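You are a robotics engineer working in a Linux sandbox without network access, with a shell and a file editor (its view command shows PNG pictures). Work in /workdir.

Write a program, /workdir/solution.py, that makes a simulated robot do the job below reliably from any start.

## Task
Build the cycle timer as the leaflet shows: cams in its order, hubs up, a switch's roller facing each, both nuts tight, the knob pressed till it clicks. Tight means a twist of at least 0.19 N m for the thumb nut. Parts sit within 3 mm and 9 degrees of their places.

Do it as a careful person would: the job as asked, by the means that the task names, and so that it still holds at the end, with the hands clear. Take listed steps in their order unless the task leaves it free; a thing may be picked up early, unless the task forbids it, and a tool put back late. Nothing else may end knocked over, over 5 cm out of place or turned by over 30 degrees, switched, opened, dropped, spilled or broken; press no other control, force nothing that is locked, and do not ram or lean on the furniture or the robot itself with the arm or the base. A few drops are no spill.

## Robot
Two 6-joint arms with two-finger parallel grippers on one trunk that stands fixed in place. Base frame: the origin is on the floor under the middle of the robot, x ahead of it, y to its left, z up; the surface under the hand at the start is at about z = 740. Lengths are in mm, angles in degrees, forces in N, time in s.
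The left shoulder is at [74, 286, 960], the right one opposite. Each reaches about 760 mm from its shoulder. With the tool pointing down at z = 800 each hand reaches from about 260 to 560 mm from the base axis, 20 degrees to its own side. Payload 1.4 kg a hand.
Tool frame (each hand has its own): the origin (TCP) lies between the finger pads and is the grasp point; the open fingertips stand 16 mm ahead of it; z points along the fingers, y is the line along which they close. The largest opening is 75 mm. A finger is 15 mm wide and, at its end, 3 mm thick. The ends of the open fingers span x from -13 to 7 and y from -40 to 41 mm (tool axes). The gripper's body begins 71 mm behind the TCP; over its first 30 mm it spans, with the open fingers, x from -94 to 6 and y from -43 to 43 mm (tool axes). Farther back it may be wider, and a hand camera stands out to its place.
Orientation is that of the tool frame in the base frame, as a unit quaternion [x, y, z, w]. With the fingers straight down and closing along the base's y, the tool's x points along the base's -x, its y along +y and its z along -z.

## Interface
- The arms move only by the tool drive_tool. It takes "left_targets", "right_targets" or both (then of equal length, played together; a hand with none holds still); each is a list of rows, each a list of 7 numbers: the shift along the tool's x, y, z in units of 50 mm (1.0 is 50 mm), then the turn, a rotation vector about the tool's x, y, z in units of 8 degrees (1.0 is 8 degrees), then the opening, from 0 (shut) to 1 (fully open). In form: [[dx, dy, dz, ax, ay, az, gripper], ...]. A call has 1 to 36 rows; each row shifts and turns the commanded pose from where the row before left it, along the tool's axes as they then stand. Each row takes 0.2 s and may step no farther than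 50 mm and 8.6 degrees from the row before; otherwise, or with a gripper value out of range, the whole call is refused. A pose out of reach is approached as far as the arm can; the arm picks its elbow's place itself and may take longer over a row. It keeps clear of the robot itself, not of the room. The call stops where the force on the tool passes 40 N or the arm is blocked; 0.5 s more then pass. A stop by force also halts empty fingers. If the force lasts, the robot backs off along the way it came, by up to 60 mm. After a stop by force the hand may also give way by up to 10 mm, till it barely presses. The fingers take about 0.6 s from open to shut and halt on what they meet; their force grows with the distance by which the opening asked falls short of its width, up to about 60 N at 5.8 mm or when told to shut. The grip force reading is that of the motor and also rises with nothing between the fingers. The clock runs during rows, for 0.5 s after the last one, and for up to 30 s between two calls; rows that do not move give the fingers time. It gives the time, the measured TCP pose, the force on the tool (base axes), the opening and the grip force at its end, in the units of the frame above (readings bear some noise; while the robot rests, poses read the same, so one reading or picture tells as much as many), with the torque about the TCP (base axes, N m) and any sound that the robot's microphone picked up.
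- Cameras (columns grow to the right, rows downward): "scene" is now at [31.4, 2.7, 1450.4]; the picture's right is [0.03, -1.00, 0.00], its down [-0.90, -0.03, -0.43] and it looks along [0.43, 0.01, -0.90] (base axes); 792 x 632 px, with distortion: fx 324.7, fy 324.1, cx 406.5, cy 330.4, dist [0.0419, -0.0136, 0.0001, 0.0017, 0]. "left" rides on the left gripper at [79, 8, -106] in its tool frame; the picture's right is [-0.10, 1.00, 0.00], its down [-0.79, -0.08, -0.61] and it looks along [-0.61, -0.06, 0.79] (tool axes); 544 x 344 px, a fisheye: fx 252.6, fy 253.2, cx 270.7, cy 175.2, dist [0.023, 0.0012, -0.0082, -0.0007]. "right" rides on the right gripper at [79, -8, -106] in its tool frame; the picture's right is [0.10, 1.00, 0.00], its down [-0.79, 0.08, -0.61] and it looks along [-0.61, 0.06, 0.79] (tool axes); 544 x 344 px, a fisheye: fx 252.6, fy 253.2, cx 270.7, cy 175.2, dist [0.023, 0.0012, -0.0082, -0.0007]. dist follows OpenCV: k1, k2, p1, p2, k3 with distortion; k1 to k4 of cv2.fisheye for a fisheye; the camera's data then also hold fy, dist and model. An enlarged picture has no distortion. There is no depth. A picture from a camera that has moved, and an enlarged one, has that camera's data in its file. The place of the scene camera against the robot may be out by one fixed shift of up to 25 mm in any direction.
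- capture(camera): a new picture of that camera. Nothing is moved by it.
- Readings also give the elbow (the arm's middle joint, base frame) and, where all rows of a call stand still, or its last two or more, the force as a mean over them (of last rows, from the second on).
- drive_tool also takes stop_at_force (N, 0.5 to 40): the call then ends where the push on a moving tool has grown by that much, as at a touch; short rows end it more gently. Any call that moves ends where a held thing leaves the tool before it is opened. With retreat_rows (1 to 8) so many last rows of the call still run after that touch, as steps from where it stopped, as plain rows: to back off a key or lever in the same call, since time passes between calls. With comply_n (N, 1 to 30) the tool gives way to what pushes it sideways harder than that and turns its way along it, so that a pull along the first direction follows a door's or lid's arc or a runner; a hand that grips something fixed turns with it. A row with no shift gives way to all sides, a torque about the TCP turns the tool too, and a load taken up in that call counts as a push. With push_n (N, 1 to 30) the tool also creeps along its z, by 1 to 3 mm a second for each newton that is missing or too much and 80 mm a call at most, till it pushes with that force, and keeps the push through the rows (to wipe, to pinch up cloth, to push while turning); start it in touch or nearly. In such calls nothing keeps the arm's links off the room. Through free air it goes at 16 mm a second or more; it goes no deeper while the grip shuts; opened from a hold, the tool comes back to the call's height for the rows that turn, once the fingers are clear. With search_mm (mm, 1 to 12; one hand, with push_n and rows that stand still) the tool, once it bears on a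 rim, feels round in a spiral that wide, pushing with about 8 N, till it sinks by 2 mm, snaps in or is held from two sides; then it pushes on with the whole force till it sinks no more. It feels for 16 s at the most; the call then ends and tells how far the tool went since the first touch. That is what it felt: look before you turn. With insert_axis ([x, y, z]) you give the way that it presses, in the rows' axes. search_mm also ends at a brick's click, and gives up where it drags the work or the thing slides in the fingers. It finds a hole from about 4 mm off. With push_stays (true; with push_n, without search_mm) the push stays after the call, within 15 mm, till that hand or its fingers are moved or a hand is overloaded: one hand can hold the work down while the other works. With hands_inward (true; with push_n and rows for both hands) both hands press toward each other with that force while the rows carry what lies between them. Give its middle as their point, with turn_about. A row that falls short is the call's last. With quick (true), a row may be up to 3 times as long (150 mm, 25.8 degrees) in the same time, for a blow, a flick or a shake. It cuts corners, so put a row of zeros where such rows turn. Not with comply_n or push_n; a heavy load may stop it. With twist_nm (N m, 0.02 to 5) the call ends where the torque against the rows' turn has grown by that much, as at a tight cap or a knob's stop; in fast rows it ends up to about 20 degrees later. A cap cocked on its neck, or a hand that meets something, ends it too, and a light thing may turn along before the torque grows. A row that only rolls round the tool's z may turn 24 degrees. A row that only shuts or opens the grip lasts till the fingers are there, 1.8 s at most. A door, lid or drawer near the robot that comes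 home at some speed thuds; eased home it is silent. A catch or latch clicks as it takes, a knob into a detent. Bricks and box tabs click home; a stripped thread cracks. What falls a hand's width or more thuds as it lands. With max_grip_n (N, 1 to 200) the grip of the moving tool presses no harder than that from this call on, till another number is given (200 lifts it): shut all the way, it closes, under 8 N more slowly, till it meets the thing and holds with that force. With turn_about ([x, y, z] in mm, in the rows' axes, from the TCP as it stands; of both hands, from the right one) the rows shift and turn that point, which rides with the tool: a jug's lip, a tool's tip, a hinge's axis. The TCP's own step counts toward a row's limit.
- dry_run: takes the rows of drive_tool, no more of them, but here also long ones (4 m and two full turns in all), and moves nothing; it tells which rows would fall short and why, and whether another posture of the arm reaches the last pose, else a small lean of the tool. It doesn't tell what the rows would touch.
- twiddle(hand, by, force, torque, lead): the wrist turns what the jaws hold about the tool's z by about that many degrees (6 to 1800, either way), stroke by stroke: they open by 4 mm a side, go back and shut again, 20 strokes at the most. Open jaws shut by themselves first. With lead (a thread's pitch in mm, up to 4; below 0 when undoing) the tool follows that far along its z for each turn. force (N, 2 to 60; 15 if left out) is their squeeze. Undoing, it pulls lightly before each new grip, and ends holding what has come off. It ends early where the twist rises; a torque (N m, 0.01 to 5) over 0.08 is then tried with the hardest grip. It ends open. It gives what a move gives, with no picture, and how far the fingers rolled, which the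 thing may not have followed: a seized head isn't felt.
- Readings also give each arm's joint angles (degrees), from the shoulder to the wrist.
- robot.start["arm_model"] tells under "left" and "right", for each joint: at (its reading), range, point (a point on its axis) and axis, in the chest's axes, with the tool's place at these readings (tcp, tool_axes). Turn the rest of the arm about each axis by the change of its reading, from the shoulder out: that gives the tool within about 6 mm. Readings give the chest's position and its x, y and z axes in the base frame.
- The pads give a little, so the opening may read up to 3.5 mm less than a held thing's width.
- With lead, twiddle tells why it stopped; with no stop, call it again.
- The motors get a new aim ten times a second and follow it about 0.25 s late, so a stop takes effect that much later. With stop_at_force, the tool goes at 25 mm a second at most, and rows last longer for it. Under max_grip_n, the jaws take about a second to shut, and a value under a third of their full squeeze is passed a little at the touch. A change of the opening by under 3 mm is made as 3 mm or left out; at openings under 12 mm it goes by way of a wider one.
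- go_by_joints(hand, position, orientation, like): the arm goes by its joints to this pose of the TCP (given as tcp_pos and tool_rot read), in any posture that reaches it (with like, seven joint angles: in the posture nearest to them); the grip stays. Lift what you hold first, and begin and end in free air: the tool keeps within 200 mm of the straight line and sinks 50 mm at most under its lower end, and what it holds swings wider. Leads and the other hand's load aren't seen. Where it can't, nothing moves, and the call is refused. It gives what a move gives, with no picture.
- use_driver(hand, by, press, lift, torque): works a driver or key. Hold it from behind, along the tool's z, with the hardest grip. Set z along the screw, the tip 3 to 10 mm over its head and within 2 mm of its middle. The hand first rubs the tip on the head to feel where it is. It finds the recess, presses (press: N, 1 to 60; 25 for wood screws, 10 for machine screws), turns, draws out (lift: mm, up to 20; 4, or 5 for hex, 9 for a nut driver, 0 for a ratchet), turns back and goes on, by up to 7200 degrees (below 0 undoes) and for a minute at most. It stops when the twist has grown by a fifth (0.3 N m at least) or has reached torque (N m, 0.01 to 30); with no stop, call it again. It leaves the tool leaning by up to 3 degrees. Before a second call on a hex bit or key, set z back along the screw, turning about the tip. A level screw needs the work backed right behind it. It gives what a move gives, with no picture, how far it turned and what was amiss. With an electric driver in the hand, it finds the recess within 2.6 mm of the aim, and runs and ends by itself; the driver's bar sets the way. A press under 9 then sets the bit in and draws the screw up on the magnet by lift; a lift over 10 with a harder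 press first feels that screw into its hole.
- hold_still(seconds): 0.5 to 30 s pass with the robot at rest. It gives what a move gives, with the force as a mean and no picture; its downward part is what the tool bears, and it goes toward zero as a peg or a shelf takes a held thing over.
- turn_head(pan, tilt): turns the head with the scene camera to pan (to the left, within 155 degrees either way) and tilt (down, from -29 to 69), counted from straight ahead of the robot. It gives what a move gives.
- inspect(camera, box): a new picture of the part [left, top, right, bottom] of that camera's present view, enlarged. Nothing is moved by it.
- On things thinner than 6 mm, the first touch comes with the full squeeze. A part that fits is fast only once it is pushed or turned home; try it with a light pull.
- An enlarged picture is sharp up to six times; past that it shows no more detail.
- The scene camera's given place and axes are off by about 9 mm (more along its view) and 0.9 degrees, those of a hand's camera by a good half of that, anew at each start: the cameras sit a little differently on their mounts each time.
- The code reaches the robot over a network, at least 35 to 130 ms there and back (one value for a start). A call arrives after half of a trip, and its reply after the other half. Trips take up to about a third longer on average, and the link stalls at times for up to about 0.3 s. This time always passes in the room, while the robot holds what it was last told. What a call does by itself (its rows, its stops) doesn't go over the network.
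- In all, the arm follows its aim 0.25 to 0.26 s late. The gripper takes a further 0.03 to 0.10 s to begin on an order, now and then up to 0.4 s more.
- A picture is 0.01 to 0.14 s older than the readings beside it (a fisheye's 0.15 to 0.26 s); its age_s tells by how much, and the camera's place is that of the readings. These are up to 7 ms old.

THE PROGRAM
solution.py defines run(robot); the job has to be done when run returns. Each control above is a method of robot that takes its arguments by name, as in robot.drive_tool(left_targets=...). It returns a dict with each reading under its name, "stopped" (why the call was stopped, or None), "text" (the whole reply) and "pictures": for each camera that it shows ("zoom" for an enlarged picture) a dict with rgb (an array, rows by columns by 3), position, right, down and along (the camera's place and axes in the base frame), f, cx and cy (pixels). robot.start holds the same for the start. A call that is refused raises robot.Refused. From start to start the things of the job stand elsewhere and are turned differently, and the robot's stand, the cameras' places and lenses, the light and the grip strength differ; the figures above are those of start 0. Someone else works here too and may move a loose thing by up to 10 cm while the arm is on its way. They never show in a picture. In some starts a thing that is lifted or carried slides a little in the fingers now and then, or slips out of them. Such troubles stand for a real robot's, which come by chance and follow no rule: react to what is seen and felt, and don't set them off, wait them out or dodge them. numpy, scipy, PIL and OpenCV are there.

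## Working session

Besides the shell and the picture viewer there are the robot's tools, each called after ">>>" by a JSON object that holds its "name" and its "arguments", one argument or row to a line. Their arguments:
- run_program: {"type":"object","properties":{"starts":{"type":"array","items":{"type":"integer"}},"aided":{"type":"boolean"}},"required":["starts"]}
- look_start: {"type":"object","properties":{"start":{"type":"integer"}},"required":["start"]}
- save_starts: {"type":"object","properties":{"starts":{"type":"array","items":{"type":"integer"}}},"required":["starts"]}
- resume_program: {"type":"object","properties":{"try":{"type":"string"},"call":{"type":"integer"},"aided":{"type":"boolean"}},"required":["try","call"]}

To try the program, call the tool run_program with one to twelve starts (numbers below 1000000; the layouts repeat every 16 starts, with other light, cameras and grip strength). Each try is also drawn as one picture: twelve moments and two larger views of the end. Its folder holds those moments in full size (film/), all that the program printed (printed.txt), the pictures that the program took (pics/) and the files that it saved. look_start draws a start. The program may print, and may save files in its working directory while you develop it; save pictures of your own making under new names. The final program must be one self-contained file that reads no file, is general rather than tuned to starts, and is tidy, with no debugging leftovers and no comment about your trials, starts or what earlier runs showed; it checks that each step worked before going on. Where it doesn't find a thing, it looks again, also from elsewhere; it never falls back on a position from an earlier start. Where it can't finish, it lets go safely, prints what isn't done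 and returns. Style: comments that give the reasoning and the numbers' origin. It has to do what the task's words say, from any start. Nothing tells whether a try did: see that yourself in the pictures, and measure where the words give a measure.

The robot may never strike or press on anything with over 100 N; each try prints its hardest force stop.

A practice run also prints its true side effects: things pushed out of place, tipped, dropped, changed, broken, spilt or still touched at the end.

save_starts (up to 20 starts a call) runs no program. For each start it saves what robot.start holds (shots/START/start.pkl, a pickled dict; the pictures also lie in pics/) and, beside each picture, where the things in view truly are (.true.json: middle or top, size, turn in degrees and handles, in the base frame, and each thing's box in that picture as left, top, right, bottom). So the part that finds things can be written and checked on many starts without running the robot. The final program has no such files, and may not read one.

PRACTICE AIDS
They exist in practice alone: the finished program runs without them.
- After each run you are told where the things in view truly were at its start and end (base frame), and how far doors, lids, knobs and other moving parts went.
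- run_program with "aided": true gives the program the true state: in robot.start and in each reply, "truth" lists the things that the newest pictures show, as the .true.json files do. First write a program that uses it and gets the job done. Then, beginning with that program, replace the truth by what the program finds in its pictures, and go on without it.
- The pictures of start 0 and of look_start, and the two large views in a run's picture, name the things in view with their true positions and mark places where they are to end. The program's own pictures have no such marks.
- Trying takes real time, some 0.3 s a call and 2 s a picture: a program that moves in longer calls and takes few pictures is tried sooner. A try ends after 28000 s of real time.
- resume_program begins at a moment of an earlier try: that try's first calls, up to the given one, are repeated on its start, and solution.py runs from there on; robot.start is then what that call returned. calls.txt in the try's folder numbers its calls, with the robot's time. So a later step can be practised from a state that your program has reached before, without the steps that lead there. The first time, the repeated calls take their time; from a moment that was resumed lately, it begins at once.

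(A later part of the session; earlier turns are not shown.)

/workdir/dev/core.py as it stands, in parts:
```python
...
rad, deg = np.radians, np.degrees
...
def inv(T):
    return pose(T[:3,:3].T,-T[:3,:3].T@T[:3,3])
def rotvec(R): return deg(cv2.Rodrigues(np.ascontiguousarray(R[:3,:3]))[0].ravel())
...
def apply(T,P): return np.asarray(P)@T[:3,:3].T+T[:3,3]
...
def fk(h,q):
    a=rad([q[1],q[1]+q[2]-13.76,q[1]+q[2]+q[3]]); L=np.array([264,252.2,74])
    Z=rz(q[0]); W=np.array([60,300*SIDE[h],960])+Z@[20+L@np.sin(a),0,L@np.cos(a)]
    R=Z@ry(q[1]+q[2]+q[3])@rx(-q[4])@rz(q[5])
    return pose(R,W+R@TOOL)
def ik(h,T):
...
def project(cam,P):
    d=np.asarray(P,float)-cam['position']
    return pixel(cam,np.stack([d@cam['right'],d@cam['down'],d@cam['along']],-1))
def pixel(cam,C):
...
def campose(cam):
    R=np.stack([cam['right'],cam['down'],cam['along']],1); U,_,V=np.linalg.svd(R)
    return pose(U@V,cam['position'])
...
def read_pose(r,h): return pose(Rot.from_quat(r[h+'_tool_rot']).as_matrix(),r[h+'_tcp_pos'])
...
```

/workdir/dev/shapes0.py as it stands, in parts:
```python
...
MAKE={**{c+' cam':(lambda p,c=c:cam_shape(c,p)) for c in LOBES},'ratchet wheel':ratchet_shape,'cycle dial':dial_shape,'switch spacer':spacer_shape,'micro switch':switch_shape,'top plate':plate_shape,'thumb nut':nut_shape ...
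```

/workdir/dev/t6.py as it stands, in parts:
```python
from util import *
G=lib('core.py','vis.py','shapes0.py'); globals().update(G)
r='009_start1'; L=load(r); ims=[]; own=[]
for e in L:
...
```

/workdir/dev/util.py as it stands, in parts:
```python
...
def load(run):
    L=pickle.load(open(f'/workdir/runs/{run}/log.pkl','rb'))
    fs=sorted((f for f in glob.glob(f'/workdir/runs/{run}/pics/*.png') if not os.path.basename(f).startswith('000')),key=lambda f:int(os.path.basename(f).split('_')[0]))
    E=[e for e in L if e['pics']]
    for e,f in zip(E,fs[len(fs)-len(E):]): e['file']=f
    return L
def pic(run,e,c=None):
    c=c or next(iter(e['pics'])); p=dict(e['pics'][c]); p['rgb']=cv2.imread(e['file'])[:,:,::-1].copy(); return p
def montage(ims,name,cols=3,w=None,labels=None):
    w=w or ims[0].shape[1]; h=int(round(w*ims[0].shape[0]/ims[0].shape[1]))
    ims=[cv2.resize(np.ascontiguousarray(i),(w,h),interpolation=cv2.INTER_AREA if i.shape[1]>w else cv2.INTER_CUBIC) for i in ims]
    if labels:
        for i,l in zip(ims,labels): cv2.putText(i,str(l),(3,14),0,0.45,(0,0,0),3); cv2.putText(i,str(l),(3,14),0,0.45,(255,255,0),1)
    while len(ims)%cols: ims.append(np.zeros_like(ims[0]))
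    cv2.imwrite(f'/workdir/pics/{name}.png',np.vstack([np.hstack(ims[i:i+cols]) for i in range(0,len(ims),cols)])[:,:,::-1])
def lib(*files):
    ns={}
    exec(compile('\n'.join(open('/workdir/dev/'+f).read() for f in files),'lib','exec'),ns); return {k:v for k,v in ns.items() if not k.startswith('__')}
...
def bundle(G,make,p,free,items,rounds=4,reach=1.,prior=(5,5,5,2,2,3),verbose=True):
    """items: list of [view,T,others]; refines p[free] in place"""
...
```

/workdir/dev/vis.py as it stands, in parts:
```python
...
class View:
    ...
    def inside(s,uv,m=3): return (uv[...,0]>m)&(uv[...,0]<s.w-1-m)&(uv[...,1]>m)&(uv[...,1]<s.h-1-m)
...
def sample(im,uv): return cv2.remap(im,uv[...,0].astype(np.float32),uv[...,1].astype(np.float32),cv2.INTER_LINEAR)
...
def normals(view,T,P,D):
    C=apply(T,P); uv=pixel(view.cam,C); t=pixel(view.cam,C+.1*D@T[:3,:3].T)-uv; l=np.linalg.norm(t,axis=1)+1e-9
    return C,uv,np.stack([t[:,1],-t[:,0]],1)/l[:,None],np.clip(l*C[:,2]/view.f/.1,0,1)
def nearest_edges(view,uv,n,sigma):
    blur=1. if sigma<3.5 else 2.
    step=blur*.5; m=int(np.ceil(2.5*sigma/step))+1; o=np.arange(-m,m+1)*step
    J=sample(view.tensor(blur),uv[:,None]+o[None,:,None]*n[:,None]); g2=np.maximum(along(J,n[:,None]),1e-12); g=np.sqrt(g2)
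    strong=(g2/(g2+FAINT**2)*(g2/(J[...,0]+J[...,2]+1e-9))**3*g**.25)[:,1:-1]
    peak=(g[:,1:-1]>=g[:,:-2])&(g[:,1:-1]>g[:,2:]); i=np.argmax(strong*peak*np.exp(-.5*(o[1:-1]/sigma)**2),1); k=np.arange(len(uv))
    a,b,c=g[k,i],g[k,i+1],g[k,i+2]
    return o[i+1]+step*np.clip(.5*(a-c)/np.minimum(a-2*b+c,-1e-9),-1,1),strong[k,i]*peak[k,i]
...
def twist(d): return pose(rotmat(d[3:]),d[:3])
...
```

View /workdir/pics/a.png

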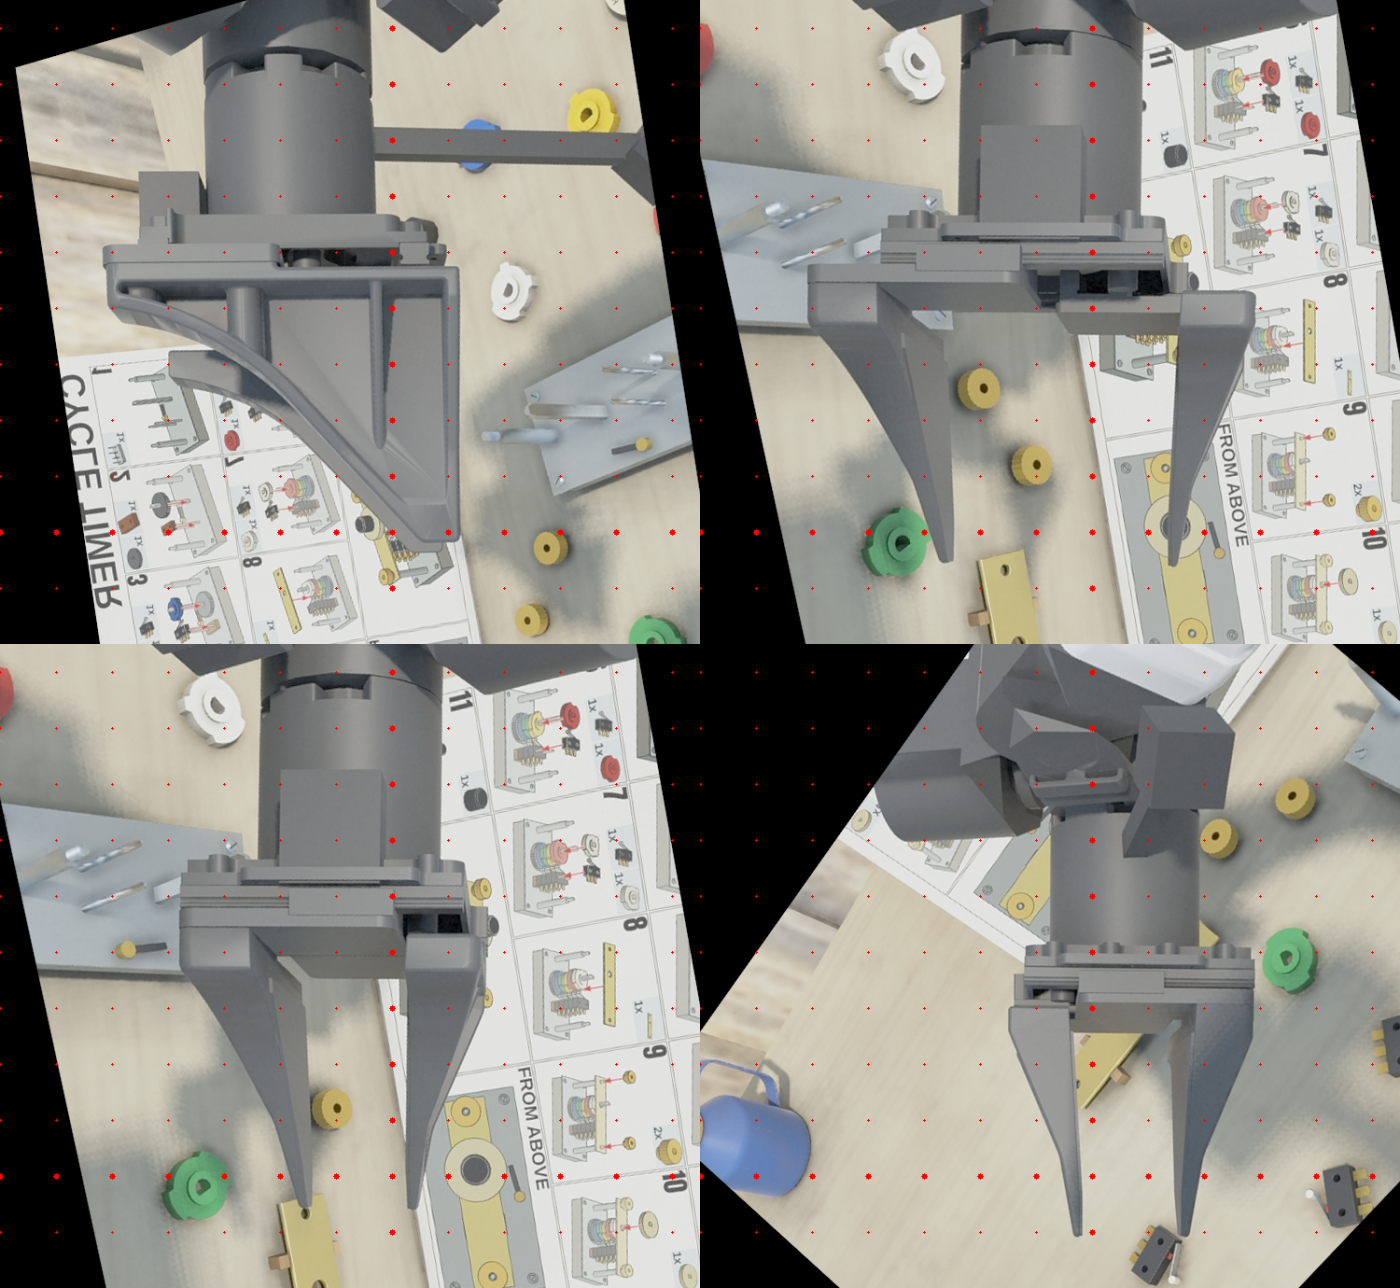

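View /workdir/pics/b.png

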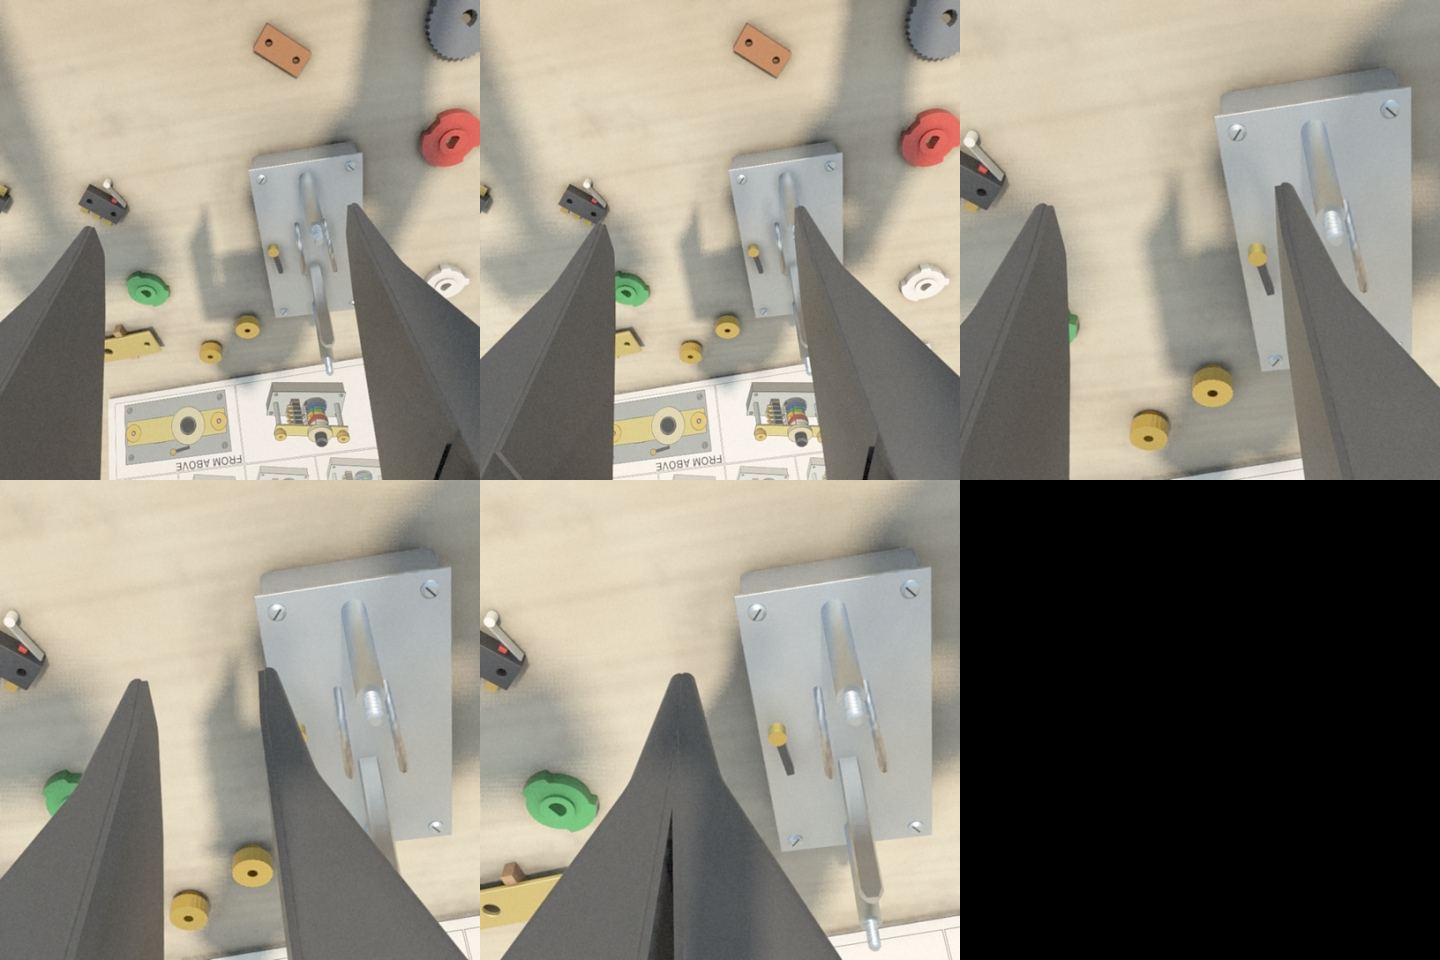

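```bash
cd /workdir/dev; cat > t7.py <<'EOF'
from util import *
G=lib('core.py'); globals().update(G)
o=pickle.load(open('../runs/010_start1/settle.pkl','rb'))
for k in range(0,80,10):
    d=o[k:k+10]; S=np.array([x[2] for x in d]); E=np.array([x[3] for x in d]); c=[];f=[];sd=[]
    for j in range(6):
        A=np.c_[np.ones(10),S[:,j]]; x=np.linalg.lstsq(A,E[:,j],rcond=None)[0]; c.append(x[0]); f.append(x[1]); sd.append(np.std(E[:,j]-A@x))
    print(d[0][0].ljust(7),np.array(c),np.array(f),np.array(sd))
EOF
python t7.py
```

```text
fast    [-0.01 -0.01  0.14  0.   -0.06 -0.02] [-0.43 -0.58 -0.67 -0.37 -0.32 -0.32] [0.11 0.31 0.42 0.33 0.07 0.18]
slow    [-0.04  0.08  0.22 -0.08 -0.01  0.01] [-0.34 -0.69 -0.46 -0.39 -0.49 -0.4 ] [0.08 0.41 0.23 0.21 0.11 0.12]
small   [ 0.04 -0.38  1.32 -0.8  -0.11  0.03] [-0.36 -0.53 -0.4  -0.32 -0.34 -0.23] [0.11 0.37 0.58 0.42 0.12 0.17]
dither  [ 0.    0.06  0.07 -0.01  0.01 -0.03] [-0.03  0.06 -0.14 -0.05 -0.02  0.01] [0.1  0.25 0.37 0.21 0.07 0.16]
fast    [ 0.14 -0.03 -0.07  0.24 -0.01  0.16] [-0.3  -0.69 -0.36 -0.31 -0.29 -0.13] [0.24 0.27 0.41 0.32 0.12 0.28]
slow    [ 0.08  0.04  0.14 -0.05 -0.1   0.08] [-0.32 -0.75 -0.58 -0.49 -0.4  -0.37] [0.1  0.18 0.24 0.15 0.13 0.11]
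small   [-0.01  0.37  0.01 -0.07 -0.1   0.04] [-0.28 -0.37 -0.52 -0.31 -0.32 -0.29] [0.1  0.18 0.26 0.2  0.08 0.14]
dither  [-0.03  0.13 -0.01  0.03 -0.01 -0.09] [ 0.02 -0.07  0.04  0.07  0.01 -0.02] [0.08 0.11 0.17 0.1  0.05 0.1 ]
```

```bash
cd /workdir/dev; cat > t7.py <<'EOF'
from util import *
G=lib('core.py'); globals().update(G)
o=pickle.load(open('../runs/010_start1/settle.pkl','rb'))
for k in (10,30,50,70):
    print(o[k][0],o[k][1])
    for m,q,s,e in o[k:k+10]:
        A=fk('left',q);B=fk('left',q+e); print(s,e,B[:3,3]-A[:3,3])
L=load('010_start1'); e=L[-1]; print(e['reply']['text'][:900])
EOF
python t7.py
```

```text
slow [-14.08  42.32  58.63  79.74   0.96   5.98]
[-1 -1  1  1 -1  1] [ 0.26  0.4  -0.09 -0.79  0.4  -0.58] [ 3.84  1.67 -2.92]
[-1  1  1 -1 -1  1] [ 0.35 -0.76 -0.25  0.17  0.37 -0.45] [1.29 2.97 6.16]
[-1  1 -1  1  1  1] [ 0.37 -1.02  0.88 -0.56 -0.69 -0.25] [-0.51  0.57  3.13]
[-1  1  1 -1 -1 -1] [ 0.31 -0.79 -0.05  0.1   0.47  0.3 ] [1.19 3.61 5.66]
[ 1  1 -1  1 -1 -1] [-0.49  0.08  0.38 -0.16  0.63  0.22] [-1.11 -1.23 -1.97]
[-1  1 -1  1  1 -1] [ 0.35 -0.79  0.52 -0.33 -0.52  0.47] [0.11 1.28 3.08]
[-1 -1 -1 -1 -1 -1] [0.14 0.87 0.82 0.32 0.55 0.49] [-4.19  4.2  -8.32]
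[-1 -1 -1 -1 -1 -1] [0.34 1.05 0.44 0.64 0.42 0.43] [-3.84  5.   -7.8 ]
[ 1  1 -1  1  1 -1] [-0.26 -1.1   1.02 -0.66 -0.49  0.55] [-1.36 -2.59  3.07]
[1 1 1 1 1 1] [-0.4   0.11 -0.57 -0.31 -0.31 -0.29] [ 2.41 -4.68  1.1 ]
dither [-14.45  42.09  58.88  79.42   0.64   6.03]
[-1  1 -1 -1 -1  1] [-0.08 -0.17  0.15 -0.09  0.03 -0.27] [-0.32 -0.63  0.51]
[-1  1  1 -1 -1  1] [ 0.16  0.33 -0.2  -0.11 -0.16  0.31] [ 1.27  0.61 -1.6 ]
[ 1 -1 -1  1  1 -1] [-0.03 -0.42  1.04 -0.47 -0.03  0.06] [-1.94  0.21 -1.37]
[-1  1  1  1 -1  1] [-0.05 -0.12  0.42 -0.02  0.11 -0.08] [-1.53  0.3  -0.72]
[ 1  1  1 -1  1  1] [ 0.09  0.46 -0.28  0.29  0.04  0.08] [-0.14  0.86 -1.79]
[-1 -1  1  1  1 -1] [ 0.    0.17  0.15  0.01 -0.01 -0.03] [-0.72  0.15 -1.68]
[ 1  1 -1 -1 -1  1] [-0.22  0.11  0.03  0.15  0.08 -0.15] [-1.11 -1.24 -0.72]
[ 1  1 -1 -1 -1  1] [ 0.02 -0.07 -0.06 -0.18  0.08  0.13] [1.11 0.14 0.54]
[ 1 -1  1  1  1  1] [ 0.02  0.26 -0.43  0.24 -0.05 -0.11] [ 0.54 -0.2   0.04]
[-1  1 -1 -1 -1 -1] [ 0.12  0.33 -0.11  0.13  0.01 -0.14] [-0.11  0.84 -1.69]
slow [  7.27  12.86 109.9   58.02   0.15  -3.02]
[-1  1  1 -1  1 -1] [ 0.57 -0.75 -0.28  0.38 -0.6   0.31] [0.62 1.28 4.53]
[-1  1  1 -1 -1 -1] [ 0.45 -0.34 -0.75  0.64  0.24  0.42] [1.34 3.44 4.65]
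[-1 -1  1  1  1  1] [ 0.37  0.84 -0.56 -0.52 -0.47 -0.25] [ 4.36  0.79 -2.21]
[ 1 -1  1  1  1  1] [-0.28  0.49 -0.11 -0.72 -0.65 -0.3 ] [ 3.53 -3.1  -2.26]
[-1  1  1  1  1  1] [ 0.2  -0.77 -0.29 -0.62 -0.3  -0.43] [4.99 0.4  4.  ]
[-1  1 -1  1 -1 -1] [ 0.46 -0.81  0.63 -0.35  0.13  0.62] [-1.57  2.83  1.09]
[-1  1 -1  1  1  1] [ 0.37 -0.72  0.58 -0.5  -0.46 -0.25] [-0.42  0.15  0.76]
[ 1 -1  1 -1 -1  1] [-0.3   1.02 -0.87  0.6   0.52 -0.11] [ 1.23  0.16 -1.02]
[ 1  1  1 -1 -1  1] [-0.14 -0.73 -0.23  0.15  0.32 -0.25] [1.27 0.23 4.09]
[-1  1 -1 -1 -1  1] [ 0.38 -0.83  0.94  0.42  0.26 -0.42] [-6.29  1.4   0.76]
dither [  6.4   13.05 108.6   57.65  -0.52  -2.69]
[-1  1  1 -1 -1 -1] [-0.09 -0.04  0.13 -0.06  0.04 -0.07] [-0.39 -0.41 -0.33]
[ 1  1 -1  1 -1 -1] [-0.15  0.25  0.   -0.05 -0.04 -0.15] [ 0.08 -0.93 -1.18]
[-1  1  1  1  1 -1] [-0.05  0.14  0.13  0.14 -0.07 -0.1 ] [-1.41 -0.7  -0.96]
[-1 -1  1 -1 -1 -1] [-0.02  0.28 -0.11  0.1  -0.04 -0.17] [-0.05 -0.38 -0.77]
[ 1  1  1 -1  1 -1] [ 0.06  0.06  0.11 -0.15 -0.04 -0.07] [-0.07  0.12 -0.76]
[ 1 -1 -1  1 -1 -1] [ 0.08  0.08 -0.1   0.08 -0.02  0.18] [0.07 0.49 0.05]
[ 1 -1  1 -1 -1 -1] [-0.12  0.29  0.07 -0.06 -0.08 -0.14] [-0.33 -0.95 -1.52]
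[-1 -1  1  1 -1 -1] [-0.08  0.17 -0.21  0.14  0.04 -0.09] [ 0.43 -0.28  0.08]
[1 1 1 1 1 1] [ 0.1  -0.12  0.34 -0.01  0.04 -0.11] [-1.76  0.27 -0.64]
[-1  1  1  1  1 -1] [-0.02  0.09 -0.26  0.25  0.09  0.02] [0.27 0.21 0.68]
time: 138.1
left_tcp_pos: [325.3, 331.2, 898.4]
left_tool_rot: [-0.079, 0.997, 0.004, -0.015]
left_force: [0.0, -0.2, -0.8]
left_ft_torque: [0.02, -0.06, 0.01]
left_width: 75.0
left_grasp_force: 0.0
left_joint angles: [-6.8, 12.9, 0.0, 109.3, 59.5, 90.5, 2.3]
left_elbow: [137.9, 309.2, 1217.1]
right_tcp_pos: [251.5, -104.0, 1021.6]
right_tool_rot: [-0.002, 1.0, 0.002, -0.002]
right_force: [-0.3, 0.8, 0.4]
right_ft_torque: [0.0, -0.03, 0.0]
right_width: 75.0
right_grasp_force: 0.0
right_joint angles: [39.6, 8.2, 0.0, 86.4, 85.4, 89.7, 39.4]
right_elbow: [104.0, -263.1, 1221.0]
left joints allow a turn about the tool's z of: [120.0, -120.0]
chest position: [0.0, -0.1, 959.9]
chest axes: [[1.0, 0.0, 0.0], [0.0, 1.0, 0.0], [0.0, 0.0, 1.0]]
head pan, tilt: [9.7, 60.9]
```

```bash
cd /workdir/dev; cat > t8.py <<'EOF'
from util import *
from scipy.optimize import least_squares
G=lib('core.py','vis.py','shapes0.py'); globals().update(G)
r='009_start1'; L=load(r); V=[]
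for e in L:
    if e['note'] and e['note'][0]=='own' and e['name']=='inspect':
        p=pic(r,e); X=read_pose(e['last'],'left'); V.append((View(p),e['last']['left_width'],inv(X)@campose(p)))
M0=V[0][2]; print(M0[:3,3])
P=dict(t0=3.,t1=7.5,z1=-12.,t2=18.,xb0=-4.,xb1=-30.,xb2=-55.,xf1=7.,i1=0.,i2=0.,i0=0.,zt=15.)
def lines(p,w):
    out=[]
    for s in (1,-1):
        f=lambda x,y,z:[x,s*(w/2+y),z]
        out+=[[f(7,p['t0'],p['zt']),f(p['xf1'],p['t1'],p['z1'])],[f(p['xf1'],p['t1'],p['z1']),f(7,p['t2'],-40)],[f(7,p['t0']-.5,16),f(7,p['i0']+.5,16)]]
        if -s*(8+5)+w/2>6: out+=[[f(6,p['i0'],16),f(p['xb0'],p['i0'],16)],[f(p['xb0'],p['i0'],16),f(p['xb1'],p['i1'],-10)],[f(p['xb1'],p['i1'],-10),f(p['xb2'],p['i2'],-33)]]
    return np.array(out)
def samp(p,w):
    A=lines(p,w); t=np.linspace(.1,.9,14)[None,:,None]; D=A[:,1]-A[:,0]
    return (A[:,:1]+D[:,None]*t).reshape(-1,3),np.repeat(D/np.linalg.norm(D,axis=1)[:,None],14,0)
keys=list(P); x=np.r_[4.94,-5.44,12.04,-.16,-.01,.16,[P[k] for k in keys]]; x0=x.copy()
def show(x,name):
    ims=[]
    for v,w,_ in V:
        im=(255*(v.rgb/255.)**.6).astype(np.uint8); uv=pixel(v.cam,apply(inv(M0@twist(x[:6])),samp(dict(zip(keys,x[6:])),w)[0]))
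        for u,vv in uv: cv2.circle(im,(int(u*16),int(vv*16)),20,(255,0,0),-1,cv2.LINE_AA,4)
        ims.append(im[150:])
    return ims
a=show(x,'a')
for sig in (14,10,8,6,4,3,2,1.5,1.2,1.2):
    tg=[]
    for v,w,_ in V:
        T=inv(M0@twist(x[:6])); Q,D=samp(dict(zip(keys,x[6:])),w); C,uv,n,l=normals(v,T,Q,D); r_,g=nearest_edges(v,uv,n,sig); tg.append((uv+r_[:,None]*n,n,g*v.inside(uv)))
    def res(x):
        o=[(x-x0)/np.r_[10,10,10,.3,.3,.3,np.full(len(keys),3.)]]
        for (v,w,_),(t,n,g) in zip(V,tg):
            uv=pixel(v.cam,apply(inv(M0@twist(x[:6])),samp(dict(zip(keys,x[6:])),w)[0])); o.append(((uv-t)*n).sum(1)*g/sig*2)
        return np.concatenate(o)
    s=least_squares(res,x,loss='cauchy'); x=s.x
print(x[:6],{k:round(v,2) for k,v in zip(keys,x[6:].tolist())},np.median(np.abs(s.fun)))
b=show(x,'b'); montage([a[0],b[0],b[2],b[3]],'a',2,w=640)
EOF
python t8.py
```

```text
[  79.17    8.53 -105.33]
[ 5.58 -6.9  12.57 -0.07  0.04  0.26] {'t0': 2.84, 't1': 7.75, 'z1': -11.11, 't2': 19.7, 'xb0': -5.66, 'xb1': -26.25, 'xb2': -48.79, 'xf1': 6.8, 'i1': 0.42, 'i2': 2.44, 'i0': 0.06, 'zt': 15.78} 0.2769625427198249
```

View /workdir/pics/a.png

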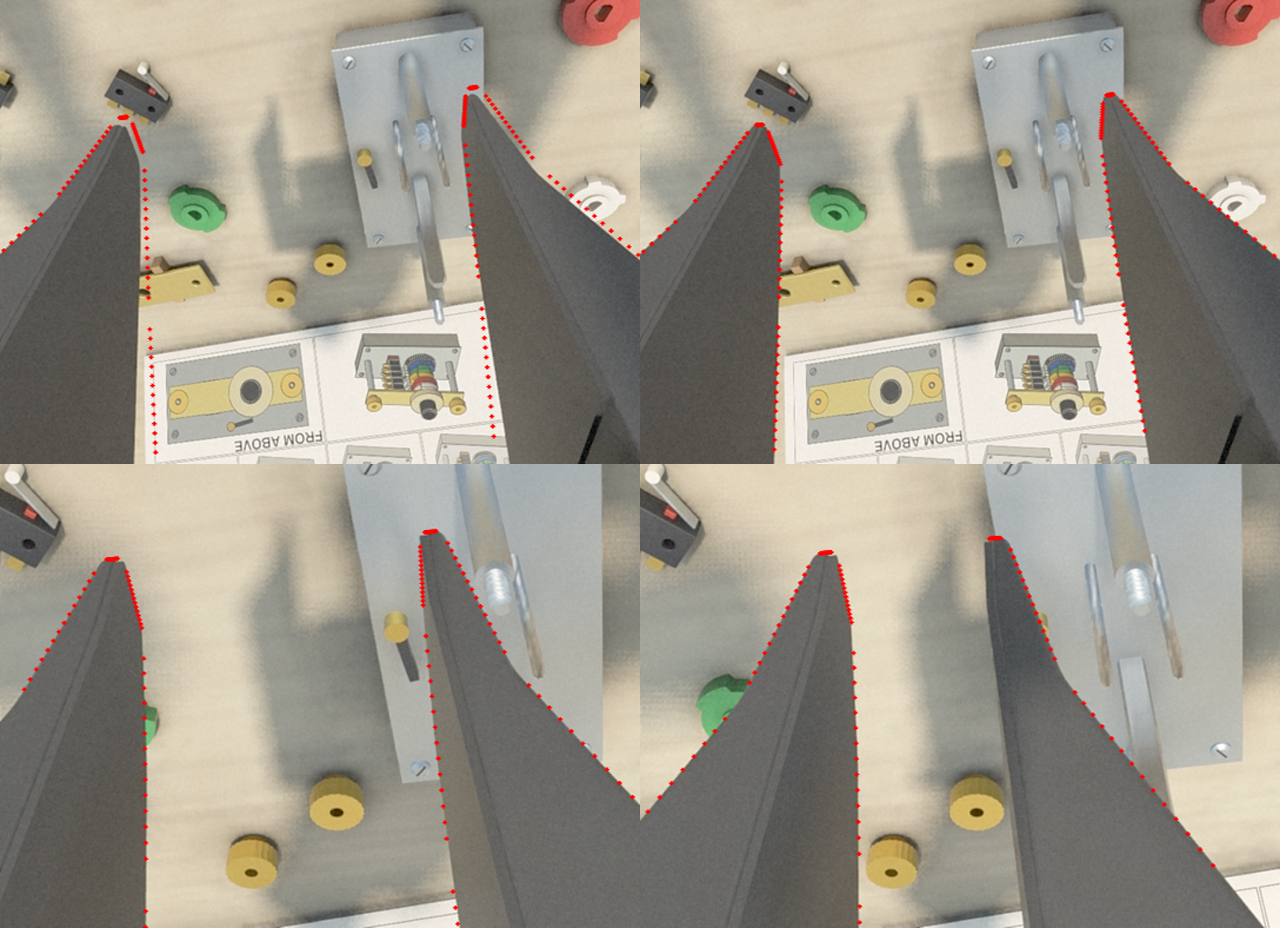

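```bash
cd /workdir
cd dev; cat > t9.py <<'EOF'
from util import *
G=lib('core.py'); globals().update(G)
def jac(h,q):
    T=fk(h,q); J=np.zeros((6,6))
    for j in range(6):
        d=np.zeros(6); d[j]=1e-3; B=fk(h,q+d); J[:3,j]=(B[:3,3]-T[:3,3])/1000/rad(1e-3); J[3:,j]=rotvec(B[:3,:3]@T[:3,:3].T)/1e-3
    return J
for run in ('010_start1','006_start6','005_start2'):
  L=load(run); E=[];Tq=[]
  for e in L:
    if 'cmd' in e and e['name']=='drive_tool' and 'left_targets' in e['args']:
        r=e['reply']; q=ik('left',read_pose(r,'left')); E.append(ik('left',e['cmd'])-q); Tq.append(jac('left',q).T@np.r_[r['left_force'],r['left_ft_torque']])
  E=np.array(E);Tq=np.array(Tq); print(run,len(E))
  for j in range(6):
    A=np.c_[Tq[:,j],np.ones(len(E))]; x=np.linalg.lstsq(A,E[:,j],rcond=None)[0]; print(j,'deg/Nm %.2f off %.2f sd %.2f (of %.2f)'%(*x,np.std(E[:,j]-A@x),np.std(E[:,j])))
EOF
python t9.py; cat t5.py
```

```text
010_start1 82
0 deg/Nm -0.77 off -0.01 sd 0.28 (of 0.33)
1 deg/Nm -0.17 off 0.05 sd 0.66 (of 0.67)
2 deg/Nm -0.42 off -0.18 sd 0.68 (of 0.75)
3 deg/Nm -0.04 off 0.10 sd 0.53 (of 0.53)
4 deg/Nm -0.38 off 0.05 sd 0.34 (of 0.34)
5 deg/Nm -2.21 off -0.01 sd 0.30 (of 0.31)
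006_start6 27
0 deg/Nm -0.40 off -0.04 sd 0.19 (of 0.22)
1 deg/Nm 0.25 off 0.09 sd 0.74 (of 0.75)
2 deg/Nm -0.58 off -0.22 sd 0.39 (of 0.58)
3 deg/Nm 0.53 off 0.10 sd 0.45 (of 0.52)
4 deg/Nm 0.45 off -0.03 sd 0.40 (of 0.40)
5 deg/Nm 0.52 off -0.06 sd 0.42 (of 0.42)
from util import *
G=lib('core.py','vis.py','shapes0.py'); globals().update(G)
keep=pickle.load(open('parts.pkl','rb')); p=dict(PART); items={}; ims=[]
for r,e,T,t in keep:
    S=MAKE[t['name']](p); v=View(pic(r,e)); t0=time.time()
    if 'plate' in t['name']: T=T@pose(None,[0,0,12])
    C=candidates(S,T,v,22,range(-9,10,3),count=2); best=None
    for s,T1 in C:
        for k in (-12,0):
            T2=T1.copy(); T2[:3,3]*=1+k/180
            f=fit(S,T2,v,reach=2.5,prior=(10,10,15,3,3,5))
            if best is None or f.score>best.score: best=f
    print(t['name'],'%.2f %.2f'%(C[0][0],best.score),untwist(inv(T)@best.T),'%.1f'%(time.time()-t0))
    if best.score>.4: items.setdefault(t['name'],[]).append([v,best.T,()])
pickle.dump(items,open('items.pkl','wb'))
montage([overlay(G,i[0][0],MAKE[k](p),i[0][1])[70:500,50:480] for k,i in items.items()],'c1',4,390)Traceback (most recent call last):
  File "/workdir/dev/t9.py", line 9, in <module>
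    L=load(run); E=[];Tq=[]
  File "/workdir/dev/util.py", line 6, in load
    E=[e for e in L if e['pics']]
                       ~^^^^^^^^
TypeError: tuple indices must be integers or slices, not str
```

```bash
cd /workdir/dev; cat >> t5.py <<'EOF'

cams={k:v for k,v in items.items() if 'cam' in k}
for k,v in cams.items():
    q=dict(p); print(k,len(v),end=' '); bundle(G,MAKE[k],q,['r0','r1','ramp0','ramp1','a0','a1','hub','dr','dflat'],v,rounds=5,prior=(5,5,5,2,2,3))
for k,fr in (('ratchet wheel',['w0','wph','wpk','dr','dflat']),('cycle dial',['dr','dflat']),('switch spacer',['spx','hole','hy']),('micro switch',['swx','shole','hy','tx','tw','tz','ty','rx','ry','rr','rz','rz0']),('top plate',['ply','phole','shaft_hole','shx','php']),('thumb nut',['nut_z','nut_hole'])):
    if k in items: q=dict(p); print(k,len(items[k]),end=' '); bundle(G,MAKE[k],q,fr,items[k],rounds=6)
EOF
sed -i "s/^pickle.dump(items.*//; s/^    print(t\['name'\],'%.2f.*/    pass/" t5.py; python t5.py
```

```text
blue cam 2 score 0.779 (min 0.75) r0=18.62 r1=22.10 ramp0=4.58 ramp1=5.38 a0=-0.22 a1=0.12 hub=10.01 dr=5.55 dflat=2.71
yellow cam 2 score 0.777 (min 0.77) r0=18.66 r1=22.15 ramp0=4.35 ramp1=5.80 a0=-0.02 a1=0.63 hub=10.03 dr=5.56 dflat=2.77
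red cam 1 score 0.758 (min 0.76) r0=18.54 r1=22.00 ramp0=4.78 ramp1=5.64 a0=0.11 a1=0.16 hub=9.97 dr=5.50 dflat=2.77
white cam 2 score 0.758 (min 0.73) r0=18.63 r1=22.13 ramp0=4.78 ramp1=5.16 a0=-0.28 a1=0.08 hub=10.01 dr=5.54 dflat=2.74
green cam 1 score 0.662 (min 0.66) r0=18.88 r1=22.36 ramp0=4.63 ramp1=5.39 a0=-0.42 a1=-0.03 hub=10.11 dr=5.56 dflat=2.80
ratchet wheel 2 score 0.768 (min 0.73) w0=23.43 wph=6.72 wpk=3.34 dr=5.57 dflat=2.75
cycle dial 2 score 0.903 (min 0.90) dr=5.56 dflat=2.75
switch spacer 2 score 0.880 (min 0.84) spx=8.99 hole=2.55 hy=11.05
micro switch 10 score 0.771 (min 0.71) swx=8.91 shole=2.55 hy=11.09 tx=18.04 tw=3.10 tz=6.11 ty=11.07 rx=-21.07 ry=-5.99 rr=2.65 rz=8.16 rz0=1.73
top plate 2 score 0.623 (min 0.55) ply=17.04 phole=3.53 shaft_hole=5.69 shx=-19.76 php=68.14
```

```bash
cd /workdir/dev; cat > t10.py <<'EOF'
from util import *
G=lib('core.py','vis.py','shapes0.py'); globals().update(G)
ims=[]
for r in ('007_start16','007_start18','008_start27','008_start30'):
    L=load(r); X,Y=np.meshgrid(np.arange(900,100,-1.),np.arange(700,-520,-1.),indexing='ij'); P=np.stack([X,Y,np.full_like(X,745)],-1); out=np.zeros(X.shape+(3,),np.uint8)
    for e in L:
        if e['note'] in('wide','tile'):
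            p=pic(r,e); uv=project(p,P); k=View(p).inside(uv,1); out[k]=sample(p['rgb'],uv)[k]
    ims.append(out)
montage(ims,'a',2,w=900)
EOF
python t10.py
```

```text
(no output)
```

View /workdir/pics/a.png

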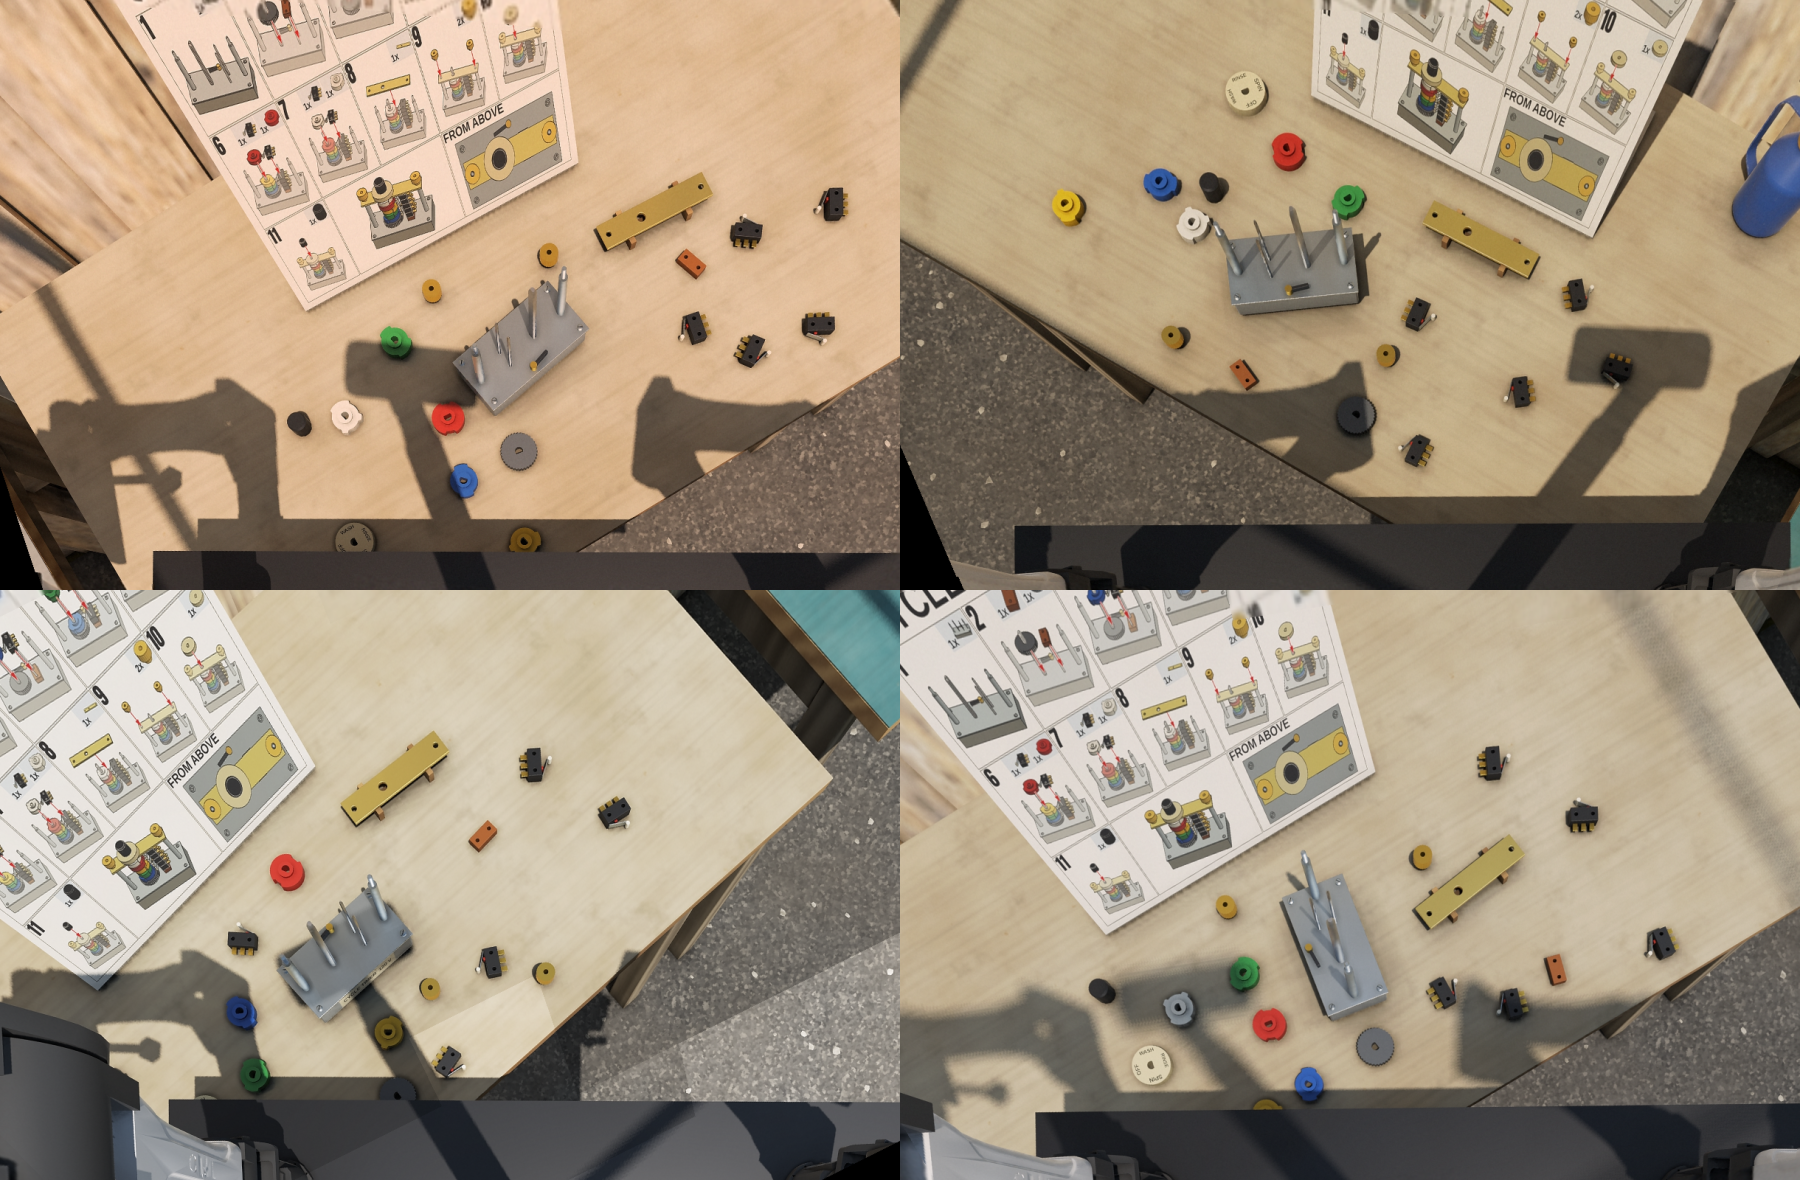

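```bash
cd /workdir/dev; cat > t11.py <<'EOF'
from util import *
G=lib('core.py','vis.py','shapes0.py'); globals().update(G)
ims=[]
for s in range(16,32):
    r=('007' if s<24 else '008')+'_start%d'%s
    L=load(r); ims.append(pic(r,next(e for e in L if e['note']=='wide'))['rgb'][:400,60:730])
montage(ims,'a',4,w=400,labels=range(16))
r='008_start30'; L=load(r); p=pic(r,next(e for e in L if e['note']=='wide')); cv2.imwrite('../pics/b.png',cv2.resize(p['rgb'][40:330,180:500,::-1],None,fx=3.5,fy=3.5,interpolation=cv2.INTER_CUBIC))
EOF
python t11.py
```

```text
(no output)
```

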